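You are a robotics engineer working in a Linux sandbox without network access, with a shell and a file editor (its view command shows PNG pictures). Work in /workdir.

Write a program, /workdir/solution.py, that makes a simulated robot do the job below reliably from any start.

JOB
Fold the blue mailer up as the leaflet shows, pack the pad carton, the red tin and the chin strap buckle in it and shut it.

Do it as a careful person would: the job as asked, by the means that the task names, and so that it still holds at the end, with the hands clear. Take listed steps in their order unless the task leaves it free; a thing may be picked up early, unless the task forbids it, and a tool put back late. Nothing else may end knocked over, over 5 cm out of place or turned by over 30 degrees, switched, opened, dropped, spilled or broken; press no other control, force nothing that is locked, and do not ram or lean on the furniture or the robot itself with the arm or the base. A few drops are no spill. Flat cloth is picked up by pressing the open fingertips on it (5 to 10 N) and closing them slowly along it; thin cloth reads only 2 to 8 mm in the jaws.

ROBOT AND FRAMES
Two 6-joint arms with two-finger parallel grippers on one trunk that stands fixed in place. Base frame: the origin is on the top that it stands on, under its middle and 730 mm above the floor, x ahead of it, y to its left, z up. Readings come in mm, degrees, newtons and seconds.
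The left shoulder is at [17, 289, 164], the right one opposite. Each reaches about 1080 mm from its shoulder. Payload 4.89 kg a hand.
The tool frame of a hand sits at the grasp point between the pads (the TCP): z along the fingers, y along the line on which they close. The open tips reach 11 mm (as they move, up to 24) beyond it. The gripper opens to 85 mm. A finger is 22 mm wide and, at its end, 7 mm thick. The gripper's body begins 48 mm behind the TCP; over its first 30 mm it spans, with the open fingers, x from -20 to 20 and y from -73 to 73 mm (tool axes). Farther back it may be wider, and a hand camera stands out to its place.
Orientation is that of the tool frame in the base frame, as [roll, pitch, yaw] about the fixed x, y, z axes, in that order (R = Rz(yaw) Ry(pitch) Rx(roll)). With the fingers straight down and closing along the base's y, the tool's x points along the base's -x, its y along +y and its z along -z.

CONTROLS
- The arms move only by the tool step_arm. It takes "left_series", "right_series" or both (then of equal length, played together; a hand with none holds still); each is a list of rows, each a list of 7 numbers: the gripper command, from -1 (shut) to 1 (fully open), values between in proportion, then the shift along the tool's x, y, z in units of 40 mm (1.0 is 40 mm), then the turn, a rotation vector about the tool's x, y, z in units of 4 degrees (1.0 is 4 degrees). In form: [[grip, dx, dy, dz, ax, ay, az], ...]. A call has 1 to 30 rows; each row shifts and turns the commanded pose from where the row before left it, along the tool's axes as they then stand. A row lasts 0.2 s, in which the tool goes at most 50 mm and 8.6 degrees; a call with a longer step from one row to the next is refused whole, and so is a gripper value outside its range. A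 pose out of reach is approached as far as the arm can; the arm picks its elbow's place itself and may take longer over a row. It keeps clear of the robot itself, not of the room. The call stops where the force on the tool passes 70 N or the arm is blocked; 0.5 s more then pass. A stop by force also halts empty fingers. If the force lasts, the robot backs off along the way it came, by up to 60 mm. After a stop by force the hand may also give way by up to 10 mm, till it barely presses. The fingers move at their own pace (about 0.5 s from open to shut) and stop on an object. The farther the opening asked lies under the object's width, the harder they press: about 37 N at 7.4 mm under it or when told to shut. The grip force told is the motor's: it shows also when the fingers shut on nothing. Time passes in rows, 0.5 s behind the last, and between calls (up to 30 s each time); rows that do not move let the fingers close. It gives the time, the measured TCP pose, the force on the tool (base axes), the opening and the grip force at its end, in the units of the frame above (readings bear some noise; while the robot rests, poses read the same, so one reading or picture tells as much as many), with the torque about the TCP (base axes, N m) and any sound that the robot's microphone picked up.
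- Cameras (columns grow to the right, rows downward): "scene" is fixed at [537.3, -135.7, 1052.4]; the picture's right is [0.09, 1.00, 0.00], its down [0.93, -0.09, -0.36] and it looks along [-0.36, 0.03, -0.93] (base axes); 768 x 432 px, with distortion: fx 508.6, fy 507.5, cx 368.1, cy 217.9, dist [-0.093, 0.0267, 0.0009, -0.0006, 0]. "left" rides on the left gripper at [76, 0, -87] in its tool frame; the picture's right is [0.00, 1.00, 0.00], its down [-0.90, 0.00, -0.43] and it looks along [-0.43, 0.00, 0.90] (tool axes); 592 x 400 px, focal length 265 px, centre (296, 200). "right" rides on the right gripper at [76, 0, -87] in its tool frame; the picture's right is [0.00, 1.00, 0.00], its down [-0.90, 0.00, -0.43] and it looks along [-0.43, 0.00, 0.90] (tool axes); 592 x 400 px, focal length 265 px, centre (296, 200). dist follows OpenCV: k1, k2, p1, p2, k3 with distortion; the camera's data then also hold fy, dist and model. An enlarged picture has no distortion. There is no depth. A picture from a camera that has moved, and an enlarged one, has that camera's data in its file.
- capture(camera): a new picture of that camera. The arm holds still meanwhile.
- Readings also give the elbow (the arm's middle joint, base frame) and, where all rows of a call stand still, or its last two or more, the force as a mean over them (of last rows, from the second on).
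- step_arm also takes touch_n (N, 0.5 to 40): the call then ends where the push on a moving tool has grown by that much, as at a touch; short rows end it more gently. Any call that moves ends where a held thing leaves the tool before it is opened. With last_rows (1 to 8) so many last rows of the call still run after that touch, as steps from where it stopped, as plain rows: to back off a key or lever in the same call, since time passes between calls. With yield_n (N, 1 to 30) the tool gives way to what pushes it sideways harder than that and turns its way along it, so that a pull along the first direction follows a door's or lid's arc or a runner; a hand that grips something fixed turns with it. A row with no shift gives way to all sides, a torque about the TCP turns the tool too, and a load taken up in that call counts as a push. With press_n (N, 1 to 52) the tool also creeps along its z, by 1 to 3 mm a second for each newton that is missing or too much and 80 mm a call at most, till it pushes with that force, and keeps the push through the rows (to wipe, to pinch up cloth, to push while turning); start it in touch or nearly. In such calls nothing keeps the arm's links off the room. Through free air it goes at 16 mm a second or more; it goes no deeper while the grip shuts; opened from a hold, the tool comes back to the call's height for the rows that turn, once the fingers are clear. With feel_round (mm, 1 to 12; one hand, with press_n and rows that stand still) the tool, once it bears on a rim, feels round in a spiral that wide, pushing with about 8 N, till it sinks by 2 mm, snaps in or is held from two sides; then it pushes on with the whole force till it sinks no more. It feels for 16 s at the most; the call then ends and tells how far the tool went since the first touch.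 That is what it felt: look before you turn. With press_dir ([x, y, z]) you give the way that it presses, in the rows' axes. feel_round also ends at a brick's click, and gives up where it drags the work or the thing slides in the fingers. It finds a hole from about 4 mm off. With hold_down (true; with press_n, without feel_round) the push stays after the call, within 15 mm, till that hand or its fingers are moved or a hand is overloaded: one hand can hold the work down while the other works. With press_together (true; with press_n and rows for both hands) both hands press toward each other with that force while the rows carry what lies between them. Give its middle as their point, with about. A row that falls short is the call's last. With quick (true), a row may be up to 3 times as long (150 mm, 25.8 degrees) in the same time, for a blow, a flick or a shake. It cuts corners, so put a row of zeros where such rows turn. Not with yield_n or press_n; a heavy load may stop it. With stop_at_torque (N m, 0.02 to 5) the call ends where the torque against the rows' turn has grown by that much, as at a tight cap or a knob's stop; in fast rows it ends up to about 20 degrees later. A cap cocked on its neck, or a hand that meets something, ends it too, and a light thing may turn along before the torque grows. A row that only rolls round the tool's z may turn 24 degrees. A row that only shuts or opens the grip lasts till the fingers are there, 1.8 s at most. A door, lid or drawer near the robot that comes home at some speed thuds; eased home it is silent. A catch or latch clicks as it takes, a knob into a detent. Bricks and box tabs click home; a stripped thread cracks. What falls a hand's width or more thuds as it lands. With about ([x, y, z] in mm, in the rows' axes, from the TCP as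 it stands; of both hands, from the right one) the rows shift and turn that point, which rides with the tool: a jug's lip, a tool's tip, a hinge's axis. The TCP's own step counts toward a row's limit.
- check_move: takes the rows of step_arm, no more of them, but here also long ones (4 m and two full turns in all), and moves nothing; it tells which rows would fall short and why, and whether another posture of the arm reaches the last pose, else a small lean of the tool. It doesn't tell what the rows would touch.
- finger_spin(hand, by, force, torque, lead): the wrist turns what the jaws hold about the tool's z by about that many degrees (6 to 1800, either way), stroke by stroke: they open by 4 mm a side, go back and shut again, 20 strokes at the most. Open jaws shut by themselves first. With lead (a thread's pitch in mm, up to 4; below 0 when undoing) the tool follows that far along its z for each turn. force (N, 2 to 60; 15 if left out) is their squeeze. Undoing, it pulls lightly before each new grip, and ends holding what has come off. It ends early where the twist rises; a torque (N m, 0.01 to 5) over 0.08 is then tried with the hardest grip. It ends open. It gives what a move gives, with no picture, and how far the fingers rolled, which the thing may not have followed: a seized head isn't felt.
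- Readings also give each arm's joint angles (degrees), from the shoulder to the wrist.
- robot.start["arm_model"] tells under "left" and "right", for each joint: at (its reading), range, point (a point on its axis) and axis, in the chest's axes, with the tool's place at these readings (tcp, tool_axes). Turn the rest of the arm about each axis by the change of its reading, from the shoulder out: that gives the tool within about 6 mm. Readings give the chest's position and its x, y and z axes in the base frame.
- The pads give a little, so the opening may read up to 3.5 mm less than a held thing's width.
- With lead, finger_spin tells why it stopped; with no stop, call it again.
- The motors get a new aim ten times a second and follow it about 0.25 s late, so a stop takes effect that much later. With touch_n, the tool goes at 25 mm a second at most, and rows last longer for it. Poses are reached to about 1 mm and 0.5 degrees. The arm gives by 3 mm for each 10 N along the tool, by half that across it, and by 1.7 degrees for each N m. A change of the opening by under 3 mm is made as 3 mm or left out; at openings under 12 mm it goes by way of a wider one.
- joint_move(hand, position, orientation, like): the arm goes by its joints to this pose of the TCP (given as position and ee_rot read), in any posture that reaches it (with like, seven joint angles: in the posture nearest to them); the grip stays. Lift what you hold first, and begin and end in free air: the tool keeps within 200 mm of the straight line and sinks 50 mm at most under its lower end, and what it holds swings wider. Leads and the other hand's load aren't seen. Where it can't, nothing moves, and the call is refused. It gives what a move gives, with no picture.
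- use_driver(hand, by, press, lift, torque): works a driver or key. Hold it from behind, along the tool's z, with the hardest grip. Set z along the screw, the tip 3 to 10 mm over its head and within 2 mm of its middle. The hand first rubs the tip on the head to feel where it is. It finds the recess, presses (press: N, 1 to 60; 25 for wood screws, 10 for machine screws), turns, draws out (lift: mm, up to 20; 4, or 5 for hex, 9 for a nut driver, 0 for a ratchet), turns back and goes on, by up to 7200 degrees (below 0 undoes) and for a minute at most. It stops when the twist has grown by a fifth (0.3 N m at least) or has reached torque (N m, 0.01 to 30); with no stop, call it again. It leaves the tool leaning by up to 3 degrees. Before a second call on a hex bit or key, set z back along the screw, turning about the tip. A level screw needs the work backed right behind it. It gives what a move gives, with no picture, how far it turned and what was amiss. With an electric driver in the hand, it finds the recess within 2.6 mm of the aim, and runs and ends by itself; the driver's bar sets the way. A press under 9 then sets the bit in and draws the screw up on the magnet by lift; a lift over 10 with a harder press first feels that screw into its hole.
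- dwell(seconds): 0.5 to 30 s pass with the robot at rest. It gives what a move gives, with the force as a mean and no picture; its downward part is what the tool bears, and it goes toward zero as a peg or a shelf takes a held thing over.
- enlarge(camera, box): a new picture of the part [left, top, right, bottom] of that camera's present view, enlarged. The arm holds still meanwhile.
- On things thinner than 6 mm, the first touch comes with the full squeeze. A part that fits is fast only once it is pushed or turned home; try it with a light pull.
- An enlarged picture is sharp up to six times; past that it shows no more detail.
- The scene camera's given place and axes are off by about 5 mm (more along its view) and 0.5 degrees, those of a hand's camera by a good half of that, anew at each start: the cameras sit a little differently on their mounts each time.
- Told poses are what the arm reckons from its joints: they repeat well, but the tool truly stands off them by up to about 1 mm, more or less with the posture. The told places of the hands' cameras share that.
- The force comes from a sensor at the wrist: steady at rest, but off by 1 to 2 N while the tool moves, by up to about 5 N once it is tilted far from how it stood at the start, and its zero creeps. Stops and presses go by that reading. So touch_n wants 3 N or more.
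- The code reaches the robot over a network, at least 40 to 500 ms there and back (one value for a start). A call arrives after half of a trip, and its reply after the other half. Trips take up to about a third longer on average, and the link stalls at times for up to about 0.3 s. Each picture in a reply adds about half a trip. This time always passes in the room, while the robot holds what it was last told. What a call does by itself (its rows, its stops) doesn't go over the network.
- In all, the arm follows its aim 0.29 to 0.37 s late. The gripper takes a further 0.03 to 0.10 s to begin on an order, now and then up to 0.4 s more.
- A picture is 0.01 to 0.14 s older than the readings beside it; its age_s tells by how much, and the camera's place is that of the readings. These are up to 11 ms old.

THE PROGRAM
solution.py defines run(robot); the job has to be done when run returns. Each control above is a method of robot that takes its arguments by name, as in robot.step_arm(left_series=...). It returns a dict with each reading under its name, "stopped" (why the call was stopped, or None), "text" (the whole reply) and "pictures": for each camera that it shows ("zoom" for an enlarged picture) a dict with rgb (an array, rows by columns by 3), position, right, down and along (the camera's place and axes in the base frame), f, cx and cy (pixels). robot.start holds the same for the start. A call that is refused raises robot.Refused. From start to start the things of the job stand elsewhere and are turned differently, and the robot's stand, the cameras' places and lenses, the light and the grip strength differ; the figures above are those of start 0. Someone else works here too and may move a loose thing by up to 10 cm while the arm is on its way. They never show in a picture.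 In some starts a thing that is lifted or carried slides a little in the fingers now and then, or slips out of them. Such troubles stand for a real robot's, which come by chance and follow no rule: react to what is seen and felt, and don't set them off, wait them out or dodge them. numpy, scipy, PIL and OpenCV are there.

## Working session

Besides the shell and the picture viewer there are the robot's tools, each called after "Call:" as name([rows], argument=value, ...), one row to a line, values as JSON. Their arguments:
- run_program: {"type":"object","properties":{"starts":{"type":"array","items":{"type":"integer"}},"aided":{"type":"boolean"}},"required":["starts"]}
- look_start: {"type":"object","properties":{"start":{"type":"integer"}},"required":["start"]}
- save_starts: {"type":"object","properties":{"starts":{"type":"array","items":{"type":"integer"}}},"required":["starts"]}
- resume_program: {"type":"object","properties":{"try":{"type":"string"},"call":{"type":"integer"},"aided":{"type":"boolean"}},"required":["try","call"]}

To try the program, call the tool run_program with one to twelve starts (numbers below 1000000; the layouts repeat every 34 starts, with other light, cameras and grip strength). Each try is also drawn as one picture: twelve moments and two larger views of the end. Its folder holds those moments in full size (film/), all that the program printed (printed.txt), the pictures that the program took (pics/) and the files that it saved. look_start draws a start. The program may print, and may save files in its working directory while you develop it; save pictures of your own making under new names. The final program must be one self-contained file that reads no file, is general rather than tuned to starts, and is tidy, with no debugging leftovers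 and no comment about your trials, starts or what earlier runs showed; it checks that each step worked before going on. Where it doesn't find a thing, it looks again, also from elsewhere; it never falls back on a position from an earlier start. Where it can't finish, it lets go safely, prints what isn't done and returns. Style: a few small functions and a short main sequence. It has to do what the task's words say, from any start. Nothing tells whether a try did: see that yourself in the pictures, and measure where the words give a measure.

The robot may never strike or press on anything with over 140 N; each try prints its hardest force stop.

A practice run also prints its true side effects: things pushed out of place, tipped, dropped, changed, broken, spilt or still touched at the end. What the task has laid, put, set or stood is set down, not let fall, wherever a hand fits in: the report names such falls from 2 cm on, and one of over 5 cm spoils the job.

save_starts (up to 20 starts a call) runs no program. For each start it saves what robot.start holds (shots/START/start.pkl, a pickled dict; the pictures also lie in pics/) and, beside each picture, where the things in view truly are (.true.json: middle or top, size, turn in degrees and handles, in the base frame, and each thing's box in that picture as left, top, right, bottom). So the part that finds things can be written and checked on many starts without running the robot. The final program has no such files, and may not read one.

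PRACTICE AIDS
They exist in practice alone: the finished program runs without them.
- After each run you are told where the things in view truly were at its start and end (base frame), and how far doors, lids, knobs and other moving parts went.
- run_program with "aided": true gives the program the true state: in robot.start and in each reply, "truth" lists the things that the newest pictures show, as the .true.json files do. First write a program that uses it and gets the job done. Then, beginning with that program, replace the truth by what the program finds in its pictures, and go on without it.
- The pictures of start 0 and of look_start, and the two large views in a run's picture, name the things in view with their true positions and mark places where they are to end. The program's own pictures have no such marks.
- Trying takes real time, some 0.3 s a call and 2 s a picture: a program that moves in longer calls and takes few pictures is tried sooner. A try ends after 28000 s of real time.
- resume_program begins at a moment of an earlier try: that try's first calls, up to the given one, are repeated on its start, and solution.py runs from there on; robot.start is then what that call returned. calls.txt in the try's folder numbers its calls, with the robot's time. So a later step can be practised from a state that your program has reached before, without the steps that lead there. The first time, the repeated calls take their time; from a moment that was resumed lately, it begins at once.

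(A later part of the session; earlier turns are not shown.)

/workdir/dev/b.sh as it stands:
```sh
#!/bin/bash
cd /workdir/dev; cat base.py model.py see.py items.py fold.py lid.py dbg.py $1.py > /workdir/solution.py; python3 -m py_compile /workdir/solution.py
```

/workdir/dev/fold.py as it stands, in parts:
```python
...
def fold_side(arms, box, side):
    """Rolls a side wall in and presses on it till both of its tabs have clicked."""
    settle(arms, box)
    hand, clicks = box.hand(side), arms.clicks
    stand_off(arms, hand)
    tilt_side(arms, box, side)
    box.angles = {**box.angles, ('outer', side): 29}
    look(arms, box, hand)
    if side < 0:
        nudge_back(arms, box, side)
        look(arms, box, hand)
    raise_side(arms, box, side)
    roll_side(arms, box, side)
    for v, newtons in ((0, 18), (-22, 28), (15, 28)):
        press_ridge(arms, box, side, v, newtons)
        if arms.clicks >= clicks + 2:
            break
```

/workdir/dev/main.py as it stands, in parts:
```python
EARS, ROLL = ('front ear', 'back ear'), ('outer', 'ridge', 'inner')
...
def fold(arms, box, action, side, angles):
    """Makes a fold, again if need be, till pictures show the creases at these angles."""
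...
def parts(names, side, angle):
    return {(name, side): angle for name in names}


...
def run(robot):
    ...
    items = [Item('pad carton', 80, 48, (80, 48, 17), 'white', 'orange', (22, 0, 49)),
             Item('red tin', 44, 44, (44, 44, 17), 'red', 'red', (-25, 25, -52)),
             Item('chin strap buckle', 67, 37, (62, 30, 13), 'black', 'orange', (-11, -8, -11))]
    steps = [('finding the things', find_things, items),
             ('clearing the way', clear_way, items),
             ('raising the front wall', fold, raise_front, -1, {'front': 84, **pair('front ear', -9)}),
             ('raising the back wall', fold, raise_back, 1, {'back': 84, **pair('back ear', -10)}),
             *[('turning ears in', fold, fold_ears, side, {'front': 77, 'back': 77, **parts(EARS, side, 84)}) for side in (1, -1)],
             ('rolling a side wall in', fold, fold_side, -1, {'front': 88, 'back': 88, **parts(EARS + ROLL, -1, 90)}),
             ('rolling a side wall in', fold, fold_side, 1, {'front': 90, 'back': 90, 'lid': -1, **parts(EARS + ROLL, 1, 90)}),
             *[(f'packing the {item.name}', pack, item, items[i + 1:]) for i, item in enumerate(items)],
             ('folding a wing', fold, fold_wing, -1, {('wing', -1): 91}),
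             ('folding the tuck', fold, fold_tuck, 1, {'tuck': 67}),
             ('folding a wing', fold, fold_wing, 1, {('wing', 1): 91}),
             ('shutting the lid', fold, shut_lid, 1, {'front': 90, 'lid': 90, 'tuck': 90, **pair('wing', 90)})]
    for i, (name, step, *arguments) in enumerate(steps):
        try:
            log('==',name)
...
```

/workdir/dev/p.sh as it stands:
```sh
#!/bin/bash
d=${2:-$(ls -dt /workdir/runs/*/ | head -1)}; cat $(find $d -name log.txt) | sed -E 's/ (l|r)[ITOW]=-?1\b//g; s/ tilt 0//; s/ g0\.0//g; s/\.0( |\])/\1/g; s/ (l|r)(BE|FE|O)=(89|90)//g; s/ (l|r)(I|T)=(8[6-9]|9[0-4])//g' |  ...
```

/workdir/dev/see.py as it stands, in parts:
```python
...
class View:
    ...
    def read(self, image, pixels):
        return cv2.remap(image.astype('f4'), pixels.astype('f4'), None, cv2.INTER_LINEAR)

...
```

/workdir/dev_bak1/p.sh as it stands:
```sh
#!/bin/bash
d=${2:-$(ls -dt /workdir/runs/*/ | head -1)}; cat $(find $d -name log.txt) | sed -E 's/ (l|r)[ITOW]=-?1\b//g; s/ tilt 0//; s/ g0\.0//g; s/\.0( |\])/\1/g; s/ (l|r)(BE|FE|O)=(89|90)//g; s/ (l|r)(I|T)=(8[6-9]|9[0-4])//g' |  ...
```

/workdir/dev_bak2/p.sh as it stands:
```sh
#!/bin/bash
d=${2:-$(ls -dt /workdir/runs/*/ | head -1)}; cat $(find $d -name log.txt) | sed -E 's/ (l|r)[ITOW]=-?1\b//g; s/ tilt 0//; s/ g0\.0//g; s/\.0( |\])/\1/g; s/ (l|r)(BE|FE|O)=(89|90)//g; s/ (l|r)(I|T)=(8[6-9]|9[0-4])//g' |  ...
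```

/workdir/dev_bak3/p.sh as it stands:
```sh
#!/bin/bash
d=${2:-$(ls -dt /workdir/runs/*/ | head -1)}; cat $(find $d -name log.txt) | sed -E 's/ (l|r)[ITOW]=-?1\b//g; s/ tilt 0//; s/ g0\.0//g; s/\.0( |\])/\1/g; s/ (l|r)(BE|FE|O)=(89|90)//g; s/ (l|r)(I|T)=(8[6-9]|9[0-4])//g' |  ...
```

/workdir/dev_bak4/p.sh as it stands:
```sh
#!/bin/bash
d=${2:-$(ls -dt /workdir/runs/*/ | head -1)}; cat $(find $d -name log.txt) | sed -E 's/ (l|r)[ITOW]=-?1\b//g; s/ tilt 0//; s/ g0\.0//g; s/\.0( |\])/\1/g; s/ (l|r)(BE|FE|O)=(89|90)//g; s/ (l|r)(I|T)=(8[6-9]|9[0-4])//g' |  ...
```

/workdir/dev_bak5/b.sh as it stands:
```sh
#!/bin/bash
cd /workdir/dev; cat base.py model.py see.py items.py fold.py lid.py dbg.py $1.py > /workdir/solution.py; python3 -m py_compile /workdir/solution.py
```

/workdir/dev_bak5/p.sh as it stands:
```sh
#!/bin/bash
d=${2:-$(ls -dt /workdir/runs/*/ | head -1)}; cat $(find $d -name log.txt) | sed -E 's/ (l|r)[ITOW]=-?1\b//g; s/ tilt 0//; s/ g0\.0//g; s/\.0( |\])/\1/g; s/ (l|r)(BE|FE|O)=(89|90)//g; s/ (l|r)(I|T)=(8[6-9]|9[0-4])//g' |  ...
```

View /workdir/tmp/a.png

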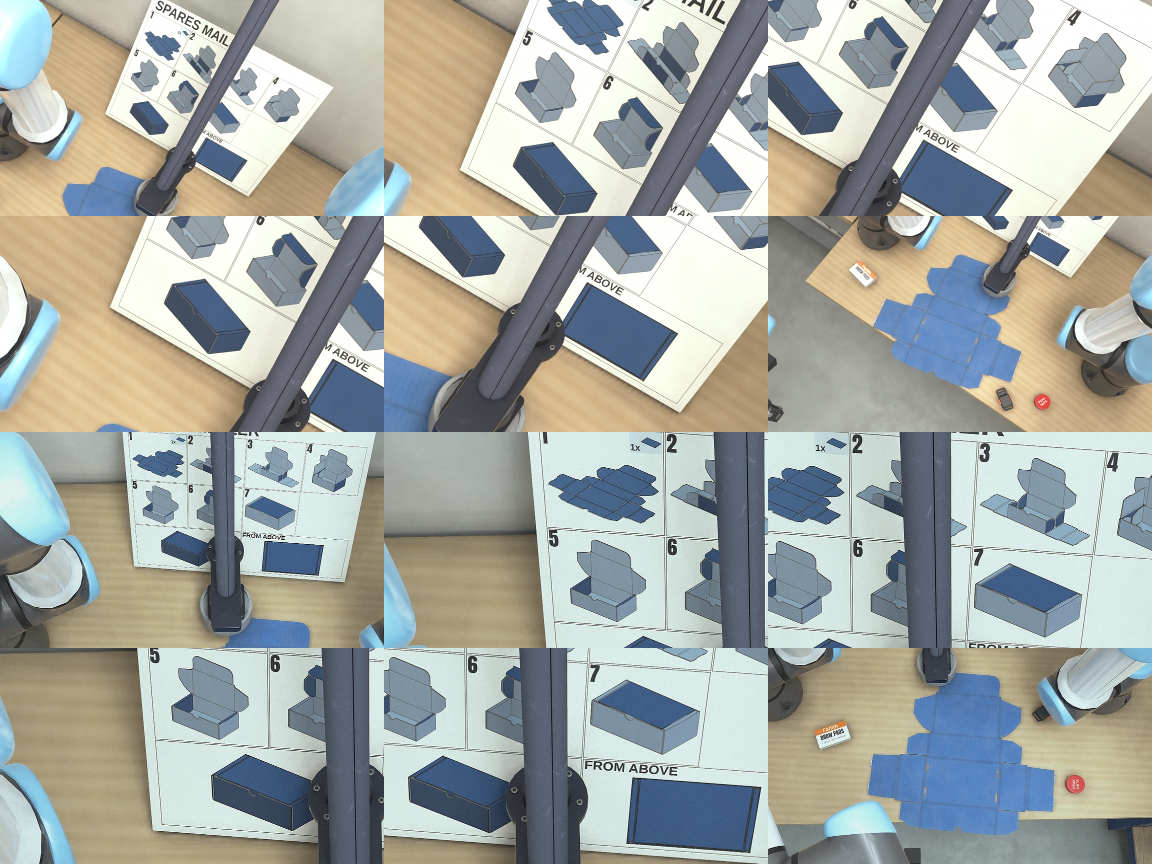

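```bash
cd /workdir; python3 - <<'E'
p='dev/fold.py'; s=open(p).read()
s=s.replace("""    if side < 0:
        nudge_back""","""    if box.angles['back'] < 85:
        nudge_back""")
open(p,'w').write(s)
p='dev/main.py'; s=open(p).read()
s=s.replace("""             ('rolling a side wall in', fold, fold_side, -1, {'front': 88, 'back': 88, **parts(EARS + ROLL, -1, 90)}),
             ('rolling a side wall in', fold, fold_side, 1, {'front': 90, 'back': 90, 'lid': -1, **parts(EARS + ROLL, 1, 90)}),""","""             ('rolling the right wall in', fold, fold_side, 1, {'front': 88, 'back': 88, **parts(EARS + ROLL, 1, 90)}),
             ('rolling the left wall in', fold, fold_side, -1, {'front': 90, 'back': 90, 'lid': -1, **parts(EARS + ROLL, -1, 90)}),""")
open(p,'w').write(s)
E
dev/b.sh main; cat dev/dry.py | head -90; python3 dev/dry.py 0 4 2>&1 | tail -30
```

```text
"""kinematic dry run: python3 dev/dry.py start [start...]"""
import sys,pickle,json,os,importlib,traceback,numpy as np
sys.path[:0]=['/workdir','/workdir/dev']; os.chdir('/workdir/tmp')
from kin import *
from scipy.spatial.transform import Rotation as Rot
E=float(os.environ.get('EDGE',350))
LIM=A([[-170,170],[-95,112],[2,164],[-66,273],[-170,170],[-175,175]])
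class Fake:
    class Refused(Exception): pass
    def __init__(s,n):
        s.start=pickle.load(open(f'/workdir/shots/{n}/start.pkl','rb')); s.start['truth']=[t for c in('left','right','scene') for t in json.load(open(f'/workdir/shots/{n}/pics/000_{c}.true.json'))['things']]
        s.P={h:(A(s.start[h+'_position'],float),Rot.from_euler('xyz',s.start[h+'_ee_rot'],degrees=True).as_matrix()) for h in('left','right')}
        s.g={h:85 for h in s.P}; s.t=0; s.n=0; s.bad={}; s.q={}
        x=380; s.vice=[(A([x-85,428,216.]),A([x+85,428,216.]),10),(A([x,420,216.]),A([x,500,216.]),20),(A([x-50,510,240.]),A([x+50,510,240.]),35),(A([x-110,500,150.]),A([x+400,500,150.]),25)]
        s.vice=[(a+[E-350,dy,0],b+[E-350,dy,0],r) for a,b,r in s.vice for dy in(0,-50)]
    def reply(s):
        r={'t':s.t,'stopped':None,'text':'','pictures':s.start['pictures']}; s.n+=1
        for h,(p,R) in s.P.items(): r.update({h+'_position':p,h+'_ee_rot':Rot.from_matrix(R).as_euler('xyz',degrees=True),h+'_finger_gap':max(s.g[h],2.7),h+'_contact_force':[0,0,0],h+'_finger_force':0})
        return r
    def warn(s,k,v):
        st=[f for f in traceback.extract_stack() if f.filename.endswith('solution.py') and f.name not in('f','move','go','press','fold','move_item','attempt','persist','<lambda>')]
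        key=('>'.join(f'{f.name}:{f.lineno}' for f in st[:3]),k)
        s.bad[key]=min(v,s.bad.get(key,1e9))
    def check(s):
        C={}
        for h,(p,R) in s.P.items():
            o=ik(h,p,R)
            if o is None: s.warn(h+' unreachable',-1); continue
            q,c=o; m=np.minimum(q-LIM[:,0],LIM[:,1]-q); m[4]=min(m[4],q[4]-12,168-q[4])
            if h in s.q and abs(q-s.q[h]).max()>40: s.warn(h+' jump',-abs(q-s.q[h]).max())
            s.q[h]=q
            if m.min()<5: s.warn(f'{h} q{m.argmin()+1}',m.min())
            hc=handcaps(p,R); C[h]=c+hc
            for nm,d,lim in zip(('self','room','','wall','bend','straight','roll'),s.S.terms(h,(p+R[:,2]*24,R,0),E),(12,0,-999,0,8,0,0)):
                if d<lim: s.warn(f'{h} {nm}',d)
            d=clear(C[h][2:],s.vice)
            if d[0]<12: s.warn(f'{h} vice {d[1:]}',d[0])
            bx=min(min(a[0],b[0])-r for a,b,r in C[h])
            if bx<E-675: s.warn(f'{h} back',bx-(E-700))
            if getattr(s,'box',None) is not None and s.box.angles.get('back'):
                P=s.S.rim_points(s.box)[::2]; P=P[P[:,2]>40]
                for j in (4,5,6,7,8,10,11):
                    a,b,r=C[h][j]; v=b-a; u=np.clip((P-a)@v/(v@v),0,1)[:,None]; dd=np.linalg.norm(P-a-u*v,axis=1).min()-r
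                    if dd<8 and os.environ.get('BOX'): s.warn(f'{h} box{j}',dd)
            d=clear(C[h][2:],POLE)
            if d[0]<25: s.warn(f'{h} pole {d[1:]}',d[0])
        if len(C)==2:
            d=clear(C['left'][2:],C['right'][2:])
            if d[0]<25: s.warn(f'arms {d[1:]}',d[0])
    def step_arm(s,left_series=None,right_series=None,**kw):
        S={h:v for h,v in(('left',left_series),('right',right_series)) if v}; n=max(map(len,S.values())); assert n<=30
        for i in range(n):
            for h,rows in S.items():
                r=A(rows[i]); p,R=s.P[h]
                if np.linalg.norm(r[1:4])*40>50 or np.linalg.norm(r[4:])*4>8.6: s.warn('row too long',-1)
                s.P[h]=p+R@r[1:4]*40,R@Rot.from_rotvec(r[4:]*4,degrees=True).as_matrix(); s.g[h]=(r[0]+1)*42.5; s.g[h]+=8*(round(s.g[h]) in(39,35,28,71,58))
            if i%2==0 or i==n-1: s.check()
        s.t+=n*.2+.8; return s.reply()
    def dwell(s,seconds): s.t+=seconds+.3; return s.reply()
    def capture(s,**k): return s.reply()
    enlarge=capture
if __name__=='__main__':
    import solution as S
    sys.path[:0]=['/workdir/tmp']; from g1 import layouts
    import inspect; exec(inspect.getsource(S.elbow_room).replace('def elbow_room','def terms').replace('return min(','return ('),S.__dict__)
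    L=layouts(); E400={2,4,8,10,13,14,16,19,23,25,28,32,33}; S.log=lambda *a:0
    for n in map(int,sys.argv[1:]):
        E=400 if n in E400 else 350; T=L[n]; f=Fake(n); f.S=S; m=T['blue mailer']
        pos={k:[A(t['centre'][:2]),t['yaw']] for k,t in T.items() if 'yaw' in t and 'centre' in t}
        pos.setdefault('red tin',[A([150.,250]),0]); pos.setdefault('chin strap buckle',[A([60.,220]),0])
        S.picture=lambda a,h:0; S.fit=lambda *a,**k:(0,np.ones(200,bool)); S.refit=lambda b,v:(setattr(b,'seen',b.angles),setattr(b,'agrees',np.ones(9)),0)[2]; S.stands=lambda *a:True; S.lookinfo=lambda *a:0; S.print=lambda *a:('folded, packed' in a[0]) or print(*a); S.find_edge=lambda v:E
        S.find_blank=lambda box,v:(box.place(m['centre'],m['yaw']),setattr(f,'box',box))[1]; f.S=S
        cur=[None]
        def locate(v,it,area,e): cur[0]=it; return 1,*pos[it.name]
        S.locate=locate
        if not hasattr(S,'_sd'): S._sd=S.set_down
        def sd(arms,hand,width,play,*poses):
            p=pos[cur[0].name]; p[0]=poses[-1][:2]; p[1]+=poses[-1][3]-poses[0][3]; return S._sd(arms,hand,width,play,*poses)
        S.set_down=sd; S.holding=lambda *a:True
        if hasattr(S,'dry_patch'): S.dry_patch()
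        S.run(f); print('start',n,'t',round(f.t),'calls',f.n)
        B={}
        for (w,k),v in f.bad.items():
            k=k.split(' (')[0],w.split('>')[1].split(':')[0] if '>' in w else w
            if v<B.get(k,(1e9,))[0]: B[k]=(v,w)
        for k,(v,w) in B.items():
            if not(k[0].endswith(('self','q3','pole','vice','room','bend','wall')) and k[1] in('pack','clear_way')): print('  ',k[0],round(v),w)
start 0 t 958 calls 382
   right bend 6 run:1341>fold_ears:1057
   left bend 4 run:1341>fold_ears:1058>overfold:1003
   left bend 8 run:1341>fold_side:1130>raise_side:1091
start 4 t 900 calls 358
   left room -18 run:1341>find_things:1290>survey:383
   left vice 1 run:1341>find_things:1290>survey:383
   left back 21 run:1341>raise_front:1014>hold:933
   left wall 0 run:1341>raise_front:1014>hold:933
   arms 22 run:1341>fold_side:1124>tilt_side:1069
```

```bash
cd /workdir; dev/p.sh 230 runs/052_start70 | awk '/== turning ears/{c++} c>=2' | head -32
```

```text
== turning ears in
#131 LOOK l t=321 mv 3.1 0.72/248 err [-0.3 -1.6] 0.3 | M[325 -61 2] -72 B=75 F=76 rBE=83 rFE=86
#152 CHECK l t=376 mv 1.6 0.91/266 err [-0.3 -1.2] -0.4 front=75:58/73 back=76:69/76 fe=85:17/20 be=84:16/18 | M[326 -61 2] -71 B=76 F=75 lBE=83 lFE=84 rBE=83 rFE=86
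== rolling a side wall in
#157 gripped t=387 r[27.8 -58.6 34.3] F[-1.8 0.6 0.8] g2.9 | M[326 -62 2] -71 tilt 1 B=75 F=85 lBE=83 lFE=84 rBE=83 rFE=86
  MOVED 158 blue mailer [326.0, -62.0, 2] -71 -> [330.0, -72.0, 88] -72 62
  MOVED 160 blue mailer [330.0, -72.0, 88] -72 -> [327.0, -62.0, 2] -71 1
#163 LOOK l t=405 mv 2.8 0.66/277 err [0.7 -1.9] 0.4 | M[327 -62 2] -72 B=74 F=86 lBE=82 lFE=84 rBE=83 rFE=85
#170 LOOK l t=419 mv 0.7 0.72/278 err [0.9 -1.3] -0.5 | M[327 -62 2] -71 B=85 F=86 lFE=84 rBE=83 rFE=85
#179 pinched t=446 l[-89.9 0.9 13.8] F[-0.9 0.6 7.2] g9.1 | M[328 -63 2] -72 B=84 F=86 lI=110 lT=70 rBE=83 rFE=85
  HEARD 180 click, click
#180 rolled t=449 l[-89.8 1.6 7.1] F[-9.7 -2 35.2] g9.1 | M[328 -63 2] -72 B=86 F=86 lI=99 lT=82 rBE=83 rFE=85
#185 ridge t=458 l[-88.4 0 65.8] F[-2.5 -0.9 18.1] | M[328 -63 2] -72 F=86 lT=85 rBE=83 rFE=85
#193 CHECK l t=474 mv 1.2 0.91/220 err [-0.2 -1.2] 0.3 front=88:42/43 back=88:63/77 o=90:16/19 | M[328 -63 2] -72 B=88 F=88 lT=85
== rolling a side wall in
#197 gripped t=483 l[-27.9 -57.2 35.5] F[-1 0.1 2.3] g2.9 | M[328 -62 2] -71 B=88 F=88 lT=85 rBE=83 rFE=85
  MOVED 198 blue mailer [328.0, -62.0, 2] -71 -> [325.0, -52.0, 90] -72 62
  MOVED 200 blue mailer [325.0, -52.0, 89] -72 -> [328.0, -63.0, 2] -72 0
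#203 LOOK r t=500 mv 2.9 0.82/232 err [0.1 1] 0.5 | M[329 -63 2] -72 B=88 F=88 lT=85 rFE=85
#212 pinched t=531 r[90.3 1.3 14] F[0.4 0.7 7.5] g9.1 | M[329 -62 2] -71 F=88 lT=85 rI=105 rT=75
  HEARD 213 click, click
#213 rolled t=534 r[89.9 2.2 9.7] F[1.1 -6.7 39.2] g9.1 | M[329 -62 2] -71 F=88 lT=85 rI=97 rT=83
#218 ridge t=543 r[88.9 -0.2 65.1] F[-0.6 -3.2 19] | M[329 -62 2] -71 F=88 lT=85
#226 CHECK r t=556 mv 2.2 0.79/113 err [0 0.4] 0 front=90:26/26 back=90:32/50 lid=-2:30/45 o=90:15/19 | M[328 -62 2] -71 B=89 lid=-1
== packing the pad carton
hold pad carton [ 287.  -359.     0.    80.5   15. ] 48 None
  find pad carton 0.82 [ 287. -359.] 80.5
#233 gripped 40.4 t=572 r[266.5 -136.1 7.7] F[0.9 -0.8 -1] g46.4 | M[328 -62 2] -71 B=89 F=89
  MOVED 234 pad carton [287.0, -358.0, 14] -99 -> [327.0, -174.0, 126] 18 0
  MOVED 235 pad carton [327.0, -174.0, 126] 18 -> [335.0, -82.0, 41] 19 0
  MOVED 236 pad carton [335.0, -82.0, 41] 19 -> [335.0, -83.0, 29] 19 0
  MOVED 237 pad carton [335.0, -83.0, 29] 19 -> [335.0, -82.0, 14] 19 0
```

Call:
run_program(starts=[10,11,13,15,17,18], aided=true)

```text
start 10: the program ran to its end; ended at 1066 s after 470 calls; force stops 0; side effects: none; picture: runs/053_start10/film.png
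truly, at the start (base frame, mm): blue mailer middle [255.0, -20.0, 2.0], turned 103.0 degrees; pad carton middle [239.0, -368.0, 9.0], turned 171.0 degrees; chin strap buckle middle [186.0, 249.0, 8.0], turned -175.0 degrees; vice screw bar middle [430.0, 428.0, 216.0], turned to -0.0 degrees (shut 0.0, open 200.0); blue mailer left front ear middle [366.0, -113.0, 2.0], turned to -0.0 degrees (shut 90.0, open 0.0); blue mailer left inner wall middle [299.0, -209.0, 2.0], turned to 0.0 degrees (shut 90.0, open 0.0); sanding block middle [760.0, 628.0, 185.0], turned -6.0 degrees; blue mailer left wall top middle [291.0, -176.0, 2.0], turned to 0.0 degrees (shut 90.0, open 0.0); blue mailer left outer wall middle [283.0, -142.0, 2.0], turned to -0.0 degrees (shut 90.0, open 0.0)
truly, at the end (base frame, mm): blue mailer middle [310.0, -50.0, 2.0], turned -76.0 degrees; pad carton middle [326.0, -98.0, 12.0], turned 21.0 degrees; blue mailer inside top [314.0, -49.0, 3.0], turned -76.0 degrees; red tin middle [317.0, 12.0, 12.0], turned 3.0 degrees; chin strap buckle middle [299.0, -42.0, 11.0], turned 14.0 degrees; blue mailer right wall top middle [332.0, -138.0, 65.0], turned to 88.6 degrees (shut 90.0, open 0.0); blue mailer right outer wall middle [333.0, -141.0, 33.0], turned to 89.6 degrees (shut 90.0, open 0.0); blue mailer right lid wing middle [331.0, -129.0, 39.0], turned to 90.5 degrees (shut 90.0, open 0.0); blue mailer right inner wall middle [331.0, -134.0, 34.0], turned to 90.7 degrees (shut 90.0, open 0.0); blue mailer right front ear middle [301.0, -146.0, 32.0], turned to 89.5 degrees (shut 90.0, open 0.0); blue mailer lid middle [310.0, -50.0, 62.0], turned to 91.4 degrees (shut 90.0, open 0.0); blue mailer back wall middle [364.0, -37.0, 33.0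], turned to 90.9 degrees (shut 90.0, open 0.0); blue mailer left wall top middle [288.0, 37.0, 65.0], turned to 89.0 degrees (shut 90.0, open 0.0); blue mailer tuck flap middle [258.0, -63.0, 32.0], turned to 88.2 degrees (shut 90.0, open 0.0); blue mailer front wall middle [255.0, -64.0, 33.0], turned to 89.2 degrees (shut 90.0, open 0.0); blue mailer left outer wall middle [287.0, 40.0, 33.0], turned to 89.6 degrees (shut 90.0, open 0.0)
truly, parts that move: vice screw bar turns from 0 (shut) to 200 (open) degrees: -0 at the start, -0 to -0 on the way, -0 at the end; blue mailer left front ear turns from 90 (shut) to 0 (open) degrees: -0 at the start, -23.1 to 143.6 on the way, 89.5 at the end; blue mailer left inner wall turns from 90 (shut) to 0 (open) degrees: 0 at the start, 0 to 109.2 on the way, 90.4 at the end; blue mailer left wall top turns from 90 (shut) to 0 (open) degrees: 0 at the start, -0.7 to 99.4 on the way, 89 at the end; blue mailer left outer wall turns from 90 (shut) to 0 (open) degrees: -0 at the start, -0 to 90.4 on the way, 89.6 at the end; blue mailer right inner wall turns from 90 (shut) to 0 (open) degrees: 0 at the start, 0 to 109.9 on the way, 90.7 at the end; blue mailer front wall turns from 90 (shut) to 0 (open) degrees: 0 at the start, 0 to 144.8 on the way, 89.2 at the end; blue mailer back wall turns from 90 (shut) to 0 (open) degrees: -0 at the start, -0 to 147 on the way, 90.9 at the end
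The mailer is folded, packed and shut.

start 11: the program ran to its end; ended at 776 s after 320 calls; force stops 0; side effects: none; picture: runs/053_start11/film.png
truly, at the start (base frame, mm): blue mailer middle [223.0, -59.0, 2.0], turned 55.0 degrees; pad carton middle [171.0, -344.0, 9.0], turned 164.0 degrees; blue mailer inside top [220.0, -57.0, 3.0], turned 55.0 degrees; red tin middle [260.0, 231.0, 9.0], turned 159.0 degrees; chin strap buckle middle [26.0, 236.0, 8.0], turned -45.0 degrees; vice screw bar middle [380.0, 428.0, 216.0], turned to -0.0 degrees (shut 0.0, open 200.0); vice jaw middle [380.0, 503.0, 240.0], slid to -0.0 (shut 0.0, open 80.0); blue mailer right inner wall middle [334.0, 101.0, 2.0], turned to 0.0 degrees (shut 90.0, open 0.0); blue mailer front wall middle [296.0, -109.0, 2.0], turned to 0.0 degrees (shut 90.0, open 0.0); blue mailer left front ear middle [229.0, -203.0, 2.0], turned to -0.0 degrees (shut 90.0, open 0.0); blue mailer right wall top middle [314.0, 72.0, 2.0], turned to 0.0 degrees (shut 90.0, open 0.0); blue mailer right front ear middle [360.0, -14.0, 2.0], turned to -0.0 degrees (shut 90.0, open 0.0); blue mailer right outer wall middle [295.0, 44.0, 2.0], turned to -0.0 degrees (shut 90.0, open 0.0)
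truly, at the end (base frame, mm): blue mailer middle [280.0, -61.0, 2.0], turned -70.0 degrees; pad carton middle [171.0, -344.0, 9.0], turned 164.0 degrees; blue mailer inside top [284.0, -59.0, 3.0], turned -70.0 degrees; red tin middle [257.0, 279.0, 9.0], turned 158.0 degrees; chin strap buckle middle [26.0, 236.0, 8.0], turned -45.0 degrees; blue mailer tuck flap middle [355.0, -34.0, 201.0], turned to -0.0 degrees (shut 90.0, open 0.0); blue mailer right lid wing middle [381.0, -136.0, 119.0], turned to 1.3 degrees (shut 90.0, open 0.0); blue mailer lid middle [346.0, -37.0, 119.0], turned to 0.2 degrees (shut 90.0, open 0.0); vice screw bar middle [380.0, 428.0, 216.0], turned to -0.0 degrees (shut 0.0, open 200.0); blue mailer right inner wall middle [315.0, -160.0, 68.0], turned to 69.6 degrees (shut 90.0, open 0.0); blue mailer left lid wing middle [310.0, 62.0, 119.0], turned to 0.2 degrees (shut 90.0, open 0.0); blue mailer right wall top middle [325.0, -187.0, 53.0], turned to 38.8 degrees (shut 90.0, open 0.0); blue mailer right back ear middle [345.0, -137.0, 34.0], turned to 81.7 degrees (shut 90.0, open 0.0); blue mailer right front ear middle [279.0, -158.0, 34.0], turned to 87.6 degrees (shut 90.0, open 0.0); blue mailer back wall middle [337.0, -40.0, 33.0], turned to 83.3 degrees (shut 90.0, open 0.0); vice jaw middle [380.0, 503.0, 240.0], slid to -0.0 (shut 0.0, open 80.0)
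truly, parts that move: vice screw bar turns from 0 (shut) to 200 (open) degrees: -0 at the start, -0 to -0 on the way, -0 at the end; vice jaw slides from 0 (shut) to 80 (open) mm: -0 at the start, -0 to -0 on the way, -0 at the end; blue mailer right inner wall turns from 90 (shut) to 0 (open) degrees: 0 at the start, 0 to 117.3 on the way, 69.6 at the end; blue mailer front wall turns from 90 (shut) to 0 (open) degrees: 0 at the start, 0 to 146.7 on the way, 85.4 at the end; blue mailer left front ear turns from 90 (shut) to 0 (open) degrees: -0 at the start, -27.9 to 145.5 on the way, 84.8 at the end; blue mailer right wall top turns from 90 (shut) to 0 (open) degrees: 0 at the start, 0 to 74.2 on the way, 38.8 at the end; blue mailer right front ear turns from 90 (shut) to 0 (open) degrees: -0 at the start, -27.9 to 149.4 on the way, 87.6 at the end; blue mailer right outer wall turns from 90 (shut) to 0 (open) degrees: -0 at the start, -0 to 91.3 on the way, 49.7 at the end
Stopped: the fold does not show. Not done: rolling the right wall in, rolling the left wall in, packing the pad carton, packing the red tin, packing the chin strap buckle, folding a wing, folding the tuck, folding a wing, shutting the lid

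start 13: the program ran to its end; ended at 924 s after 400 calls; force stops 0; side effects: none; picture: runs/053_start13/film.png
truly, at the start (base frame, mm): blue mailer middle [255.0, -90.0, 2.0], turned 97.0 degrees; pad carton middle [214.0, -405.0, 9.0], turned 38.0 degrees; blue mailer inside top [251.0, -91.0, 3.0], turned 97.0 degrees; red tin middle [219.0, 290.0, 9.0], turned 147.0 degrees; chin strap buckle middle [104.0, 225.0, 8.0], turned 38.0 degrees; blue mailer left front ear middle [355.0, -193.0, 2.0], turned to -0.0 degrees (shut 90.0, open 0.0); vice screw bar middle [430.0, 478.0, 216.0], turned to -0.0 degrees (shut 0.0, open 200.0); blue mailer left inner wall middle [280.0, -283.0, 2.0], turned to 0.0 degrees (shut 90.0, open 0.0); blue mailer right front ear middle [326.0, 35.0, 2.0], turned to -0.0 degrees (shut 90.0, open 0.0); blue mailer left wall top middle [275.0, -249.0, 2.0], turned to 0.0 degrees (shut 90.0, open 0.0); blue mailer left outer wall middle [271.0, -214.0, 2.0], turned to -0.0 degrees (shut 90.0, open 0.0); blue mailer front wall middle [342.0, -79.0, 2.0], turned to 0.0 degrees (shut 90.0, open 0.0)
truly, at the end (base frame, mm): blue mailer middle [308.0, -50.0, 2.0], turned -76.0 degrees; pad carton middle [322.0, -102.0, 12.0], turned -162.0 degrees; blue mailer inside top [312.0, -49.0, 3.0], turned -76.0 degrees; red tin middle [317.0, 10.0, 12.0], turned 57.0 degrees; chin strap buckle middle [294.0, -43.0, 11.0], turned -166.0 degrees; vice screw bar middle [430.0, 478.0, 216.0], turned to -0.0 degrees (shut 0.0, open 200.0); vice jaw middle [430.0, 552.0, 240.0], slid to -0.0 (shut 0.0, open 80.0); blue mailer right wall top middle [330.0, -137.0, 65.0], turned to 86.4 degrees (shut 90.0, open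 0.0); blue mailer right outer wall middle [331.0, -141.0, 33.0], turned to 89.6 degrees (shut 90.0, open 0.0); blue mailer right lid wing middle [329.0, -129.0, 39.0], turned to 90.3 degrees (shut 90.0, open 0.0); blue mailer right inner wall middle [329.0, -134.0, 34.0], turned to 92.9 degrees (shut 90.0, open 0.0); blue mailer right front ear middle [299.0, -145.0, 32.0], turned to 89.5 degrees (shut 90.0, open 0.0); blue mailer lid middle [309.0, -50.0, 62.0], turned to 91.4 degrees (shut 90.0, open 0.0); blue mailer left wall top middle [286.0, 38.0, 65.0], turned to 89.6 degrees (shut 90.0, open 0.0); blue mailer back wall middle [363.0, -36.0, 33.0], turned to 90.9 degrees (shut 90.0, open 0.0); blue mailer tuck flap middle [256.0, -63.0, 32.0], turned to 88.2 degrees (shut 90.0, open 0.0)
truly, parts that move: blue mailer left front ear turns from 90 (shut) to 0 (open) degrees: -0 at the start, -22.8 to 145.9 on the way, 89.5 at the end; vice screw bar turns from 0 (shut) to 200 (open) degrees: -0 at the start, -0 to -0 on the way, -0 at the end; blue mailer left inner wall turns from 90 (shut) to 0 (open) degrees: 0 at the start, 0 to 105.6 on the way, 89.7 at the end; blue mailer right front ear turns from 90 (shut) to 0 (open) degrees: -0 at the start, -22.8 to 143.7 on the way, 89.5 at the end; blue mailer left wall top turns from 90 (shut) to 0 (open) degrees: 0 at the start, -0.8 to 99.5 on the way, 89.6 at the end; blue mailer left outer wall turns from 90 (shut) to 0 (open) degrees: -0 at the start, -0 to 90.4 on the way, 89.6 at the end; blue mailer front wall turns from 90 (shut) to 0 (open) degrees: 0 at the start, 0 to 144.7 on the way, 89.2 at the end; vice jaw slides from 0 (shut) to 80 (open) mm: -0 at the start, -0 to -0 on the way, -0 at the end
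The mailer is folded, packed and shut.

start 15: the program ran to its end; ended at 1066 s after 414 calls; force stops 0; side effects: none; picture: runs/053_start15/film.png
truly, at the start (base frame, mm): blue mailer middle [255.0, -113.0, 2.0], turned 84.0 degrees; pad carton middle [294.0, -417.0, 9.0], turned -48.0 degrees; blue mailer inside top [251.0, -112.0, 3.0], turned 84.0 degrees; red tin middle [178.0, 269.0, 9.0], turned -111.0 degrees; chin strap buckle middle [58.0, 200.0, 8.0], turned 155.0 degrees; blue mailer right front ear middle [354.0, -8.0, 2.0], turned to -0.0 degrees (shut 90.0, open 0.0); blue mailer right inner wall middle [277.0, 80.0, 2.0], turned to 0.0 degrees (shut 90.0, open 0.0); blue mailer right wall top middle [273.0, 46.0, 2.0], turned to 0.0 degrees (shut 90.0, open 0.0); blue mailer right outer wall middle [269.0, 11.0, 2.0], turned to -0.0 degrees (shut 90.0, open 0.0)
truly, at the end (base frame, mm): blue mailer middle [313.0, -50.0, 2.0], turned -76.0 degrees; pad carton middle [325.0, -100.0, 12.0], turned 16.0 degrees; blue mailer inside top [317.0, -49.0, 3.0], turned -76.0 degrees; red tin middle [317.0, 7.0, 12.0], turned 145.0 degrees; chin strap buckle middle [301.0, -41.0, 11.0], turned 15.0 degrees; blue mailer right wall top middle [335.0, -138.0, 65.0], turned to 88.6 degrees (shut 90.0, open 0.0); blue mailer right outer wall middle [336.0, -141.0, 33.0], turned to 89.6 degrees (shut 90.0, open 0.0); blue mailer right lid wing middle [334.0, -128.0, 39.0], turned to 92.4 degrees (shut 90.0, open 0.0); blue mailer right inner wall middle [334.0, -134.0, 34.0], turned to 90.8 degrees (shut 90.0, open 0.0); blue mailer right front ear middle [304.0, -145.0, 32.0], turned to 89.5 degrees (shut 90.0, open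 0.0); blue mailer lid middle [313.0, -50.0, 62.0], turned to 91.4 degrees (shut 90.0, open 0.0); blue mailer left wall top middle [291.0, 37.0, 65.0], turned to 87.8 degrees (shut 90.0, open 0.0); blue mailer back wall middle [367.0, -37.0, 33.0], turned to 90.9 degrees (shut 90.0, open 0.0); blue mailer tuck flap middle [261.0, -63.0, 32.0], turned to 88.1 degrees (shut 90.0, open 0.0); blue mailer front wall middle [258.0, -64.0, 33.0], turned to 89.3 degrees (shut 90.0, open 0.0); blue mailer left outer wall middle [290.0, 41.0, 33.0], turned to 89.6 degrees (shut 90.0, open 0.0)
truly, parts that move: blue mailer right front ear turns from 90 (shut) to 0 (open) degrees: -0 at the start, -26.8 to 145.5 on the way, 89.5 at the end; blue mailer right inner wall turns from 90 (shut) to 0 (open) degrees: 0 at the start, 0 to 109.5 on the way, 90.8 at the end; blue mailer right wall top turns from 90 (shut) to 0 (open) degrees: 0 at the start, 0 to 90.7 on the way, 88.6 at the end; blue mailer right outer wall turns from 90 (shut) to 0 (open) degrees: -0 at the start, -0 to 91.1 on the way, 89.6 at the end; blue mailer left front ear turns from 90 (shut) to 0 (open) degrees: -0 at the start, -26.8 to 145.2 on the way, 89.5 at the end; blue mailer front wall turns from 90 (shut) to 0 (open) degrees: 0 at the start, 0 to 146.1 on the way, 89.3 at the end; blue mailer left wall top turns from 90 (shut) to 0 (open) degrees: 0 at the start, -0.7 to 99.5 on the way, 87.8 at the end; blue mailer left outer wall turns from 90 (shut) to 0 (open) degrees: -0 at the start, -0.1 to 90.4 on the way, 89.6 at the end
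The mailer is folded, packed and shut.

start 17: the program ran to its end; ended at 1026 s after 449 calls; force stops 0; side effects: none; picture: runs/053_start17/film.png
truly, at the start (base frame, mm): blue mailer middle [258.0, -18.0, 2.0], turned 94.0 degrees; pad carton middle [251.0, -311.0, 9.0], turned 13.0 degrees; blue mailer inside top [254.0, -19.0, 3.0], turned 94.0 degrees; chin strap buckle middle [177.0, 287.0, 8.0], turned 32.0 degrees; blue mailer left front ear middle [353.0, -127.0, 2.0], turned to -0.0 degrees (shut 90.0, open 0.0); blue mailer left inner wall middle [272.0, -212.0, 2.0], turned to 0.0 degrees (shut 90.0, open 0.0); blue mailer front wall middle [346.0, -12.0, 2.0], turned to 0.0 degrees (shut 90.0, open 0.0); blue mailer left wall top middle [269.0, -178.0, 2.0], turned to 0.0 degrees (shut 90.0, open 0.0)
truly, at the end (base frame, mm): blue mailer middle [308.0, -50.0, 2.0], turned -76.0 degrees; pad carton middle [317.0, -100.0, 12.0], turned -162.0 degrees; blue mailer inside top [312.0, -49.0, 3.0], turned -76.0 degrees; red tin middle [317.0, 8.0, 12.0], turned -58.0 degrees; chin strap buckle middle [298.0, -42.0, 11.0], turned -167.0 degrees; vice screw bar middle [430.0, 478.0, 216.0], turned to -0.0 degrees (shut 0.0, open 200.0); blue mailer right wall top middle [330.0, -137.0, 65.0], turned to 84.8 degrees (shut 90.0, open 0.0); blue mailer right outer wall middle [331.0, -141.0, 33.0], turned to 89.6 degrees (shut 90.0, open 0.0); blue mailer right lid wing middle [329.0, -129.0, 39.0], turned to 89.8 degrees (shut 90.0, open 0.0); blue mailer right inner wall middle [329.0, -134.0, 34.0], turned to 94.5 degrees (shut 90.0, open 0.0); blue mailer right front ear middle [299.0, -145.0, 32.0], turned to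 89.5 degrees (shut 90.0, open 0.0); blue mailer lid middle [309.0, -50.0, 62.0], turned to 91.4 degrees (shut 90.0, open 0.0); blue mailer back wall middle [362.0, -36.0, 33.0], turned to 90.9 degrees (shut 90.0, open 0.0); blue mailer left wall top middle [286.0, 38.0, 65.0], turned to 89.4 degrees (shut 90.0, open 0.0); blue mailer tuck flap middle [256.0, -63.0, 32.0], turned to 88.1 degrees (shut 90.0, open 0.0); blue mailer front wall middle [253.0, -64.0, 33.0], turned to 89.4 degrees (shut 90.0, open 0.0)
truly, parts that move: blue mailer left front ear turns from 90 (shut) to 0 (open) degrees: -0 at the start, -26.1 to 145 on the way, 89.5 at the end; blue mailer left inner wall turns from 90 (shut) to 0 (open) degrees: 0 at the start, 0 to 102.6 on the way, 90 at the end; blue mailer front wall turns from 90 (shut) to 0 (open) degrees: 0 at the start, 0 to 145.9 on the way, 89.4 at the end; blue mailer left wall top turns from 90 (shut) to 0 (open) degrees: 0 at the start, -0.6 to 99.2 on the way, 89.4 at the end; blue mailer left outer wall turns from 90 (shut) to 0 (open) degrees: -0 at the start, -0 to 90.4 on the way, 89.6 at the end; blue mailer back wall turns from 90 (shut) to 0 (open) degrees: -0 at the start, -0.1 to 148.6 on the way, 90.9 at the end; blue mailer right lid wing turns from 90 (shut) to 0 (open) degrees: 0 at the start, 0 to 155.4 on the way, 89.8 at the end; blue mailer lid turns from 90 (shut) to 0 (open) degrees: -0 at the start, -1.9 to 91.5 on the way, 91.4 at the end
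The mailer is folded, packed and shut.

start 18: the program ran to its end; ended at 1158 s after 462 calls; force stops 0; side effects: none; picture: runs/053_start18/film.png
truly, at the start (base frame, mm): blue mailer middle [242.0, -80.0, 2.0], turned 99.0 degrees; pad carton middle [261.0, -421.0, 9.0], turned -144.0 degrees; blue mailer inside top [238.0, -81.0, 3.0], turned 99.0 degrees; red tin middle [81.0, 88.0, 9.0], turned 111.0 degrees; chin strap buckle middle [117.0, 250.0, 8.0], turned 59.0 degrees; blue mailer front wall middle [328.0, -66.0, 2.0], turned to 0.0 degrees (shut 90.0, open 0.0); blue mailer right front ear middle [309.0, 47.0, 2.0], turned to -0.0 degrees (shut 90.0, open 0.0); blue mailer left front ear middle [346.0, -180.0, 2.0], turned to -0.0 degrees (shut 90.0, open 0.0); blue mailer left inner wall middle [274.0, -272.0, 2.0], turned to 0.0 degrees (shut 90.0, open 0.0); blue mailer left wall top middle [268.0, -238.0, 2.0], turned to 0.0 degrees (shut 90.0, open 0.0); blue mailer right outer wall middle [221.0, 43.0, 2.0], turned to -0.0 degrees (shut 90.0, open 0.0); vice screw bar middle [380.0, 428.0, 216.0], turned to -0.0 degrees (shut 0.0, open 200.0); blue mailer right wall top middle [216.0, 77.0, 2.0], turned to 0.0 degrees (shut 90.0, open 0.0)
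truly, at the end (base frame, mm): blue mailer middle [261.0, -50.0, 2.0], turned -77.0 degrees; pad carton middle [270.0, -102.0, 12.0], turned 16.0 degrees; blue mailer inside top [265.0, -49.0, 3.0], turned -77.0 degrees; red tin middle [272.0, 9.0, 12.0], turned -14.0 degrees; chin strap buckle middle [249.0, -42.0, 11.0], turned -166.0 degrees; vice screw bar middle [380.0, 428.0, 216.0], turned to -0.0 degrees (shut 0.0, open 200.0); blue mailer right wall top middle [282.0, -138.0, 65.0], turned to 85.2 degrees (shut 90.0, open 0.0); blue mailer right outer wall middle [283.0, -141.0, 33.0], turned to 89.6 degrees (shut 90.0, open 0.0); blue mailer right lid wing middle [281.0, -130.0, 39.0], turned to 90.8 degrees (shut 90.0, open 0.0); blue mailer right inner wall middle [281.0, -134.0, 34.0], turned to 94.1 degrees (shut 90.0, open 0.0); blue mailer right front ear middle [251.0, -145.0, 32.0], turned to 89.5 degrees (shut 90.0, open 0.0); blue mailer lid middle [262.0, -50.0, 62.0], turned to 91.4 degrees (shut 90.0, open 0.0); blue mailer back wall middle [316.0, -37.0, 33.0], turned to 90.9 degrees (shut 90.0, open 0.0); blue mailer left wall top middle [240.0, 37.0, 65.0], turned to 88.9 degrees (shut 90.0, open 0.0); blue mailer left outer wall middle [240.0, 41.0, 33.0], turned to 89.6 degrees (shut 90.0, open 0.0); blue mailer tuck flap middle [209.0, -63.0, 32.0], turned to 88.1 degrees (shut 90.0, open 0.0)
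truly, parts that move: blue mailer front wall turns from 90 (shut) to 0 (open) degrees: 0 at the start, 0 to 145.6 on the way, 89.4 at the end; blue mailer right front ear turns from 90 (shut) to 0 (open) degrees: -0 at the start, -25.3 to 143.5 on the way, 89.5 at the end; blue mailer left front ear turns from 90 (shut) to 0 (open) degrees: -0 at the start, -25.3 to 144.8 on the way, 89.5 at the end; blue mailer left inner wall turns from 90 (shut) to 0 (open) degrees: 0 at the start, 0 to 99.4 on the way, 90.5 at the end; blue mailer left wall top turns from 90 (shut) to 0 (open) degrees: 0 at the start, -0.8 to 99.5 on the way, 88.9 at the end; blue mailer right outer wall turns from 90 (shut) to 0 (open) degrees: -0 at the start, -0 to 91.4 on the way, 89.6 at the end; vice screw bar turns from 0 (shut) to 200 (open) degrees: -0 at the start, -0 to -0 on the way, -0 at the end; blue mailer right wall top turns from 90 (shut) to 0 (open) degrees: 0 at the start, 0 to 90.4 on the way, 85.2 at the end
The mailer is folded, packed and shut.
```

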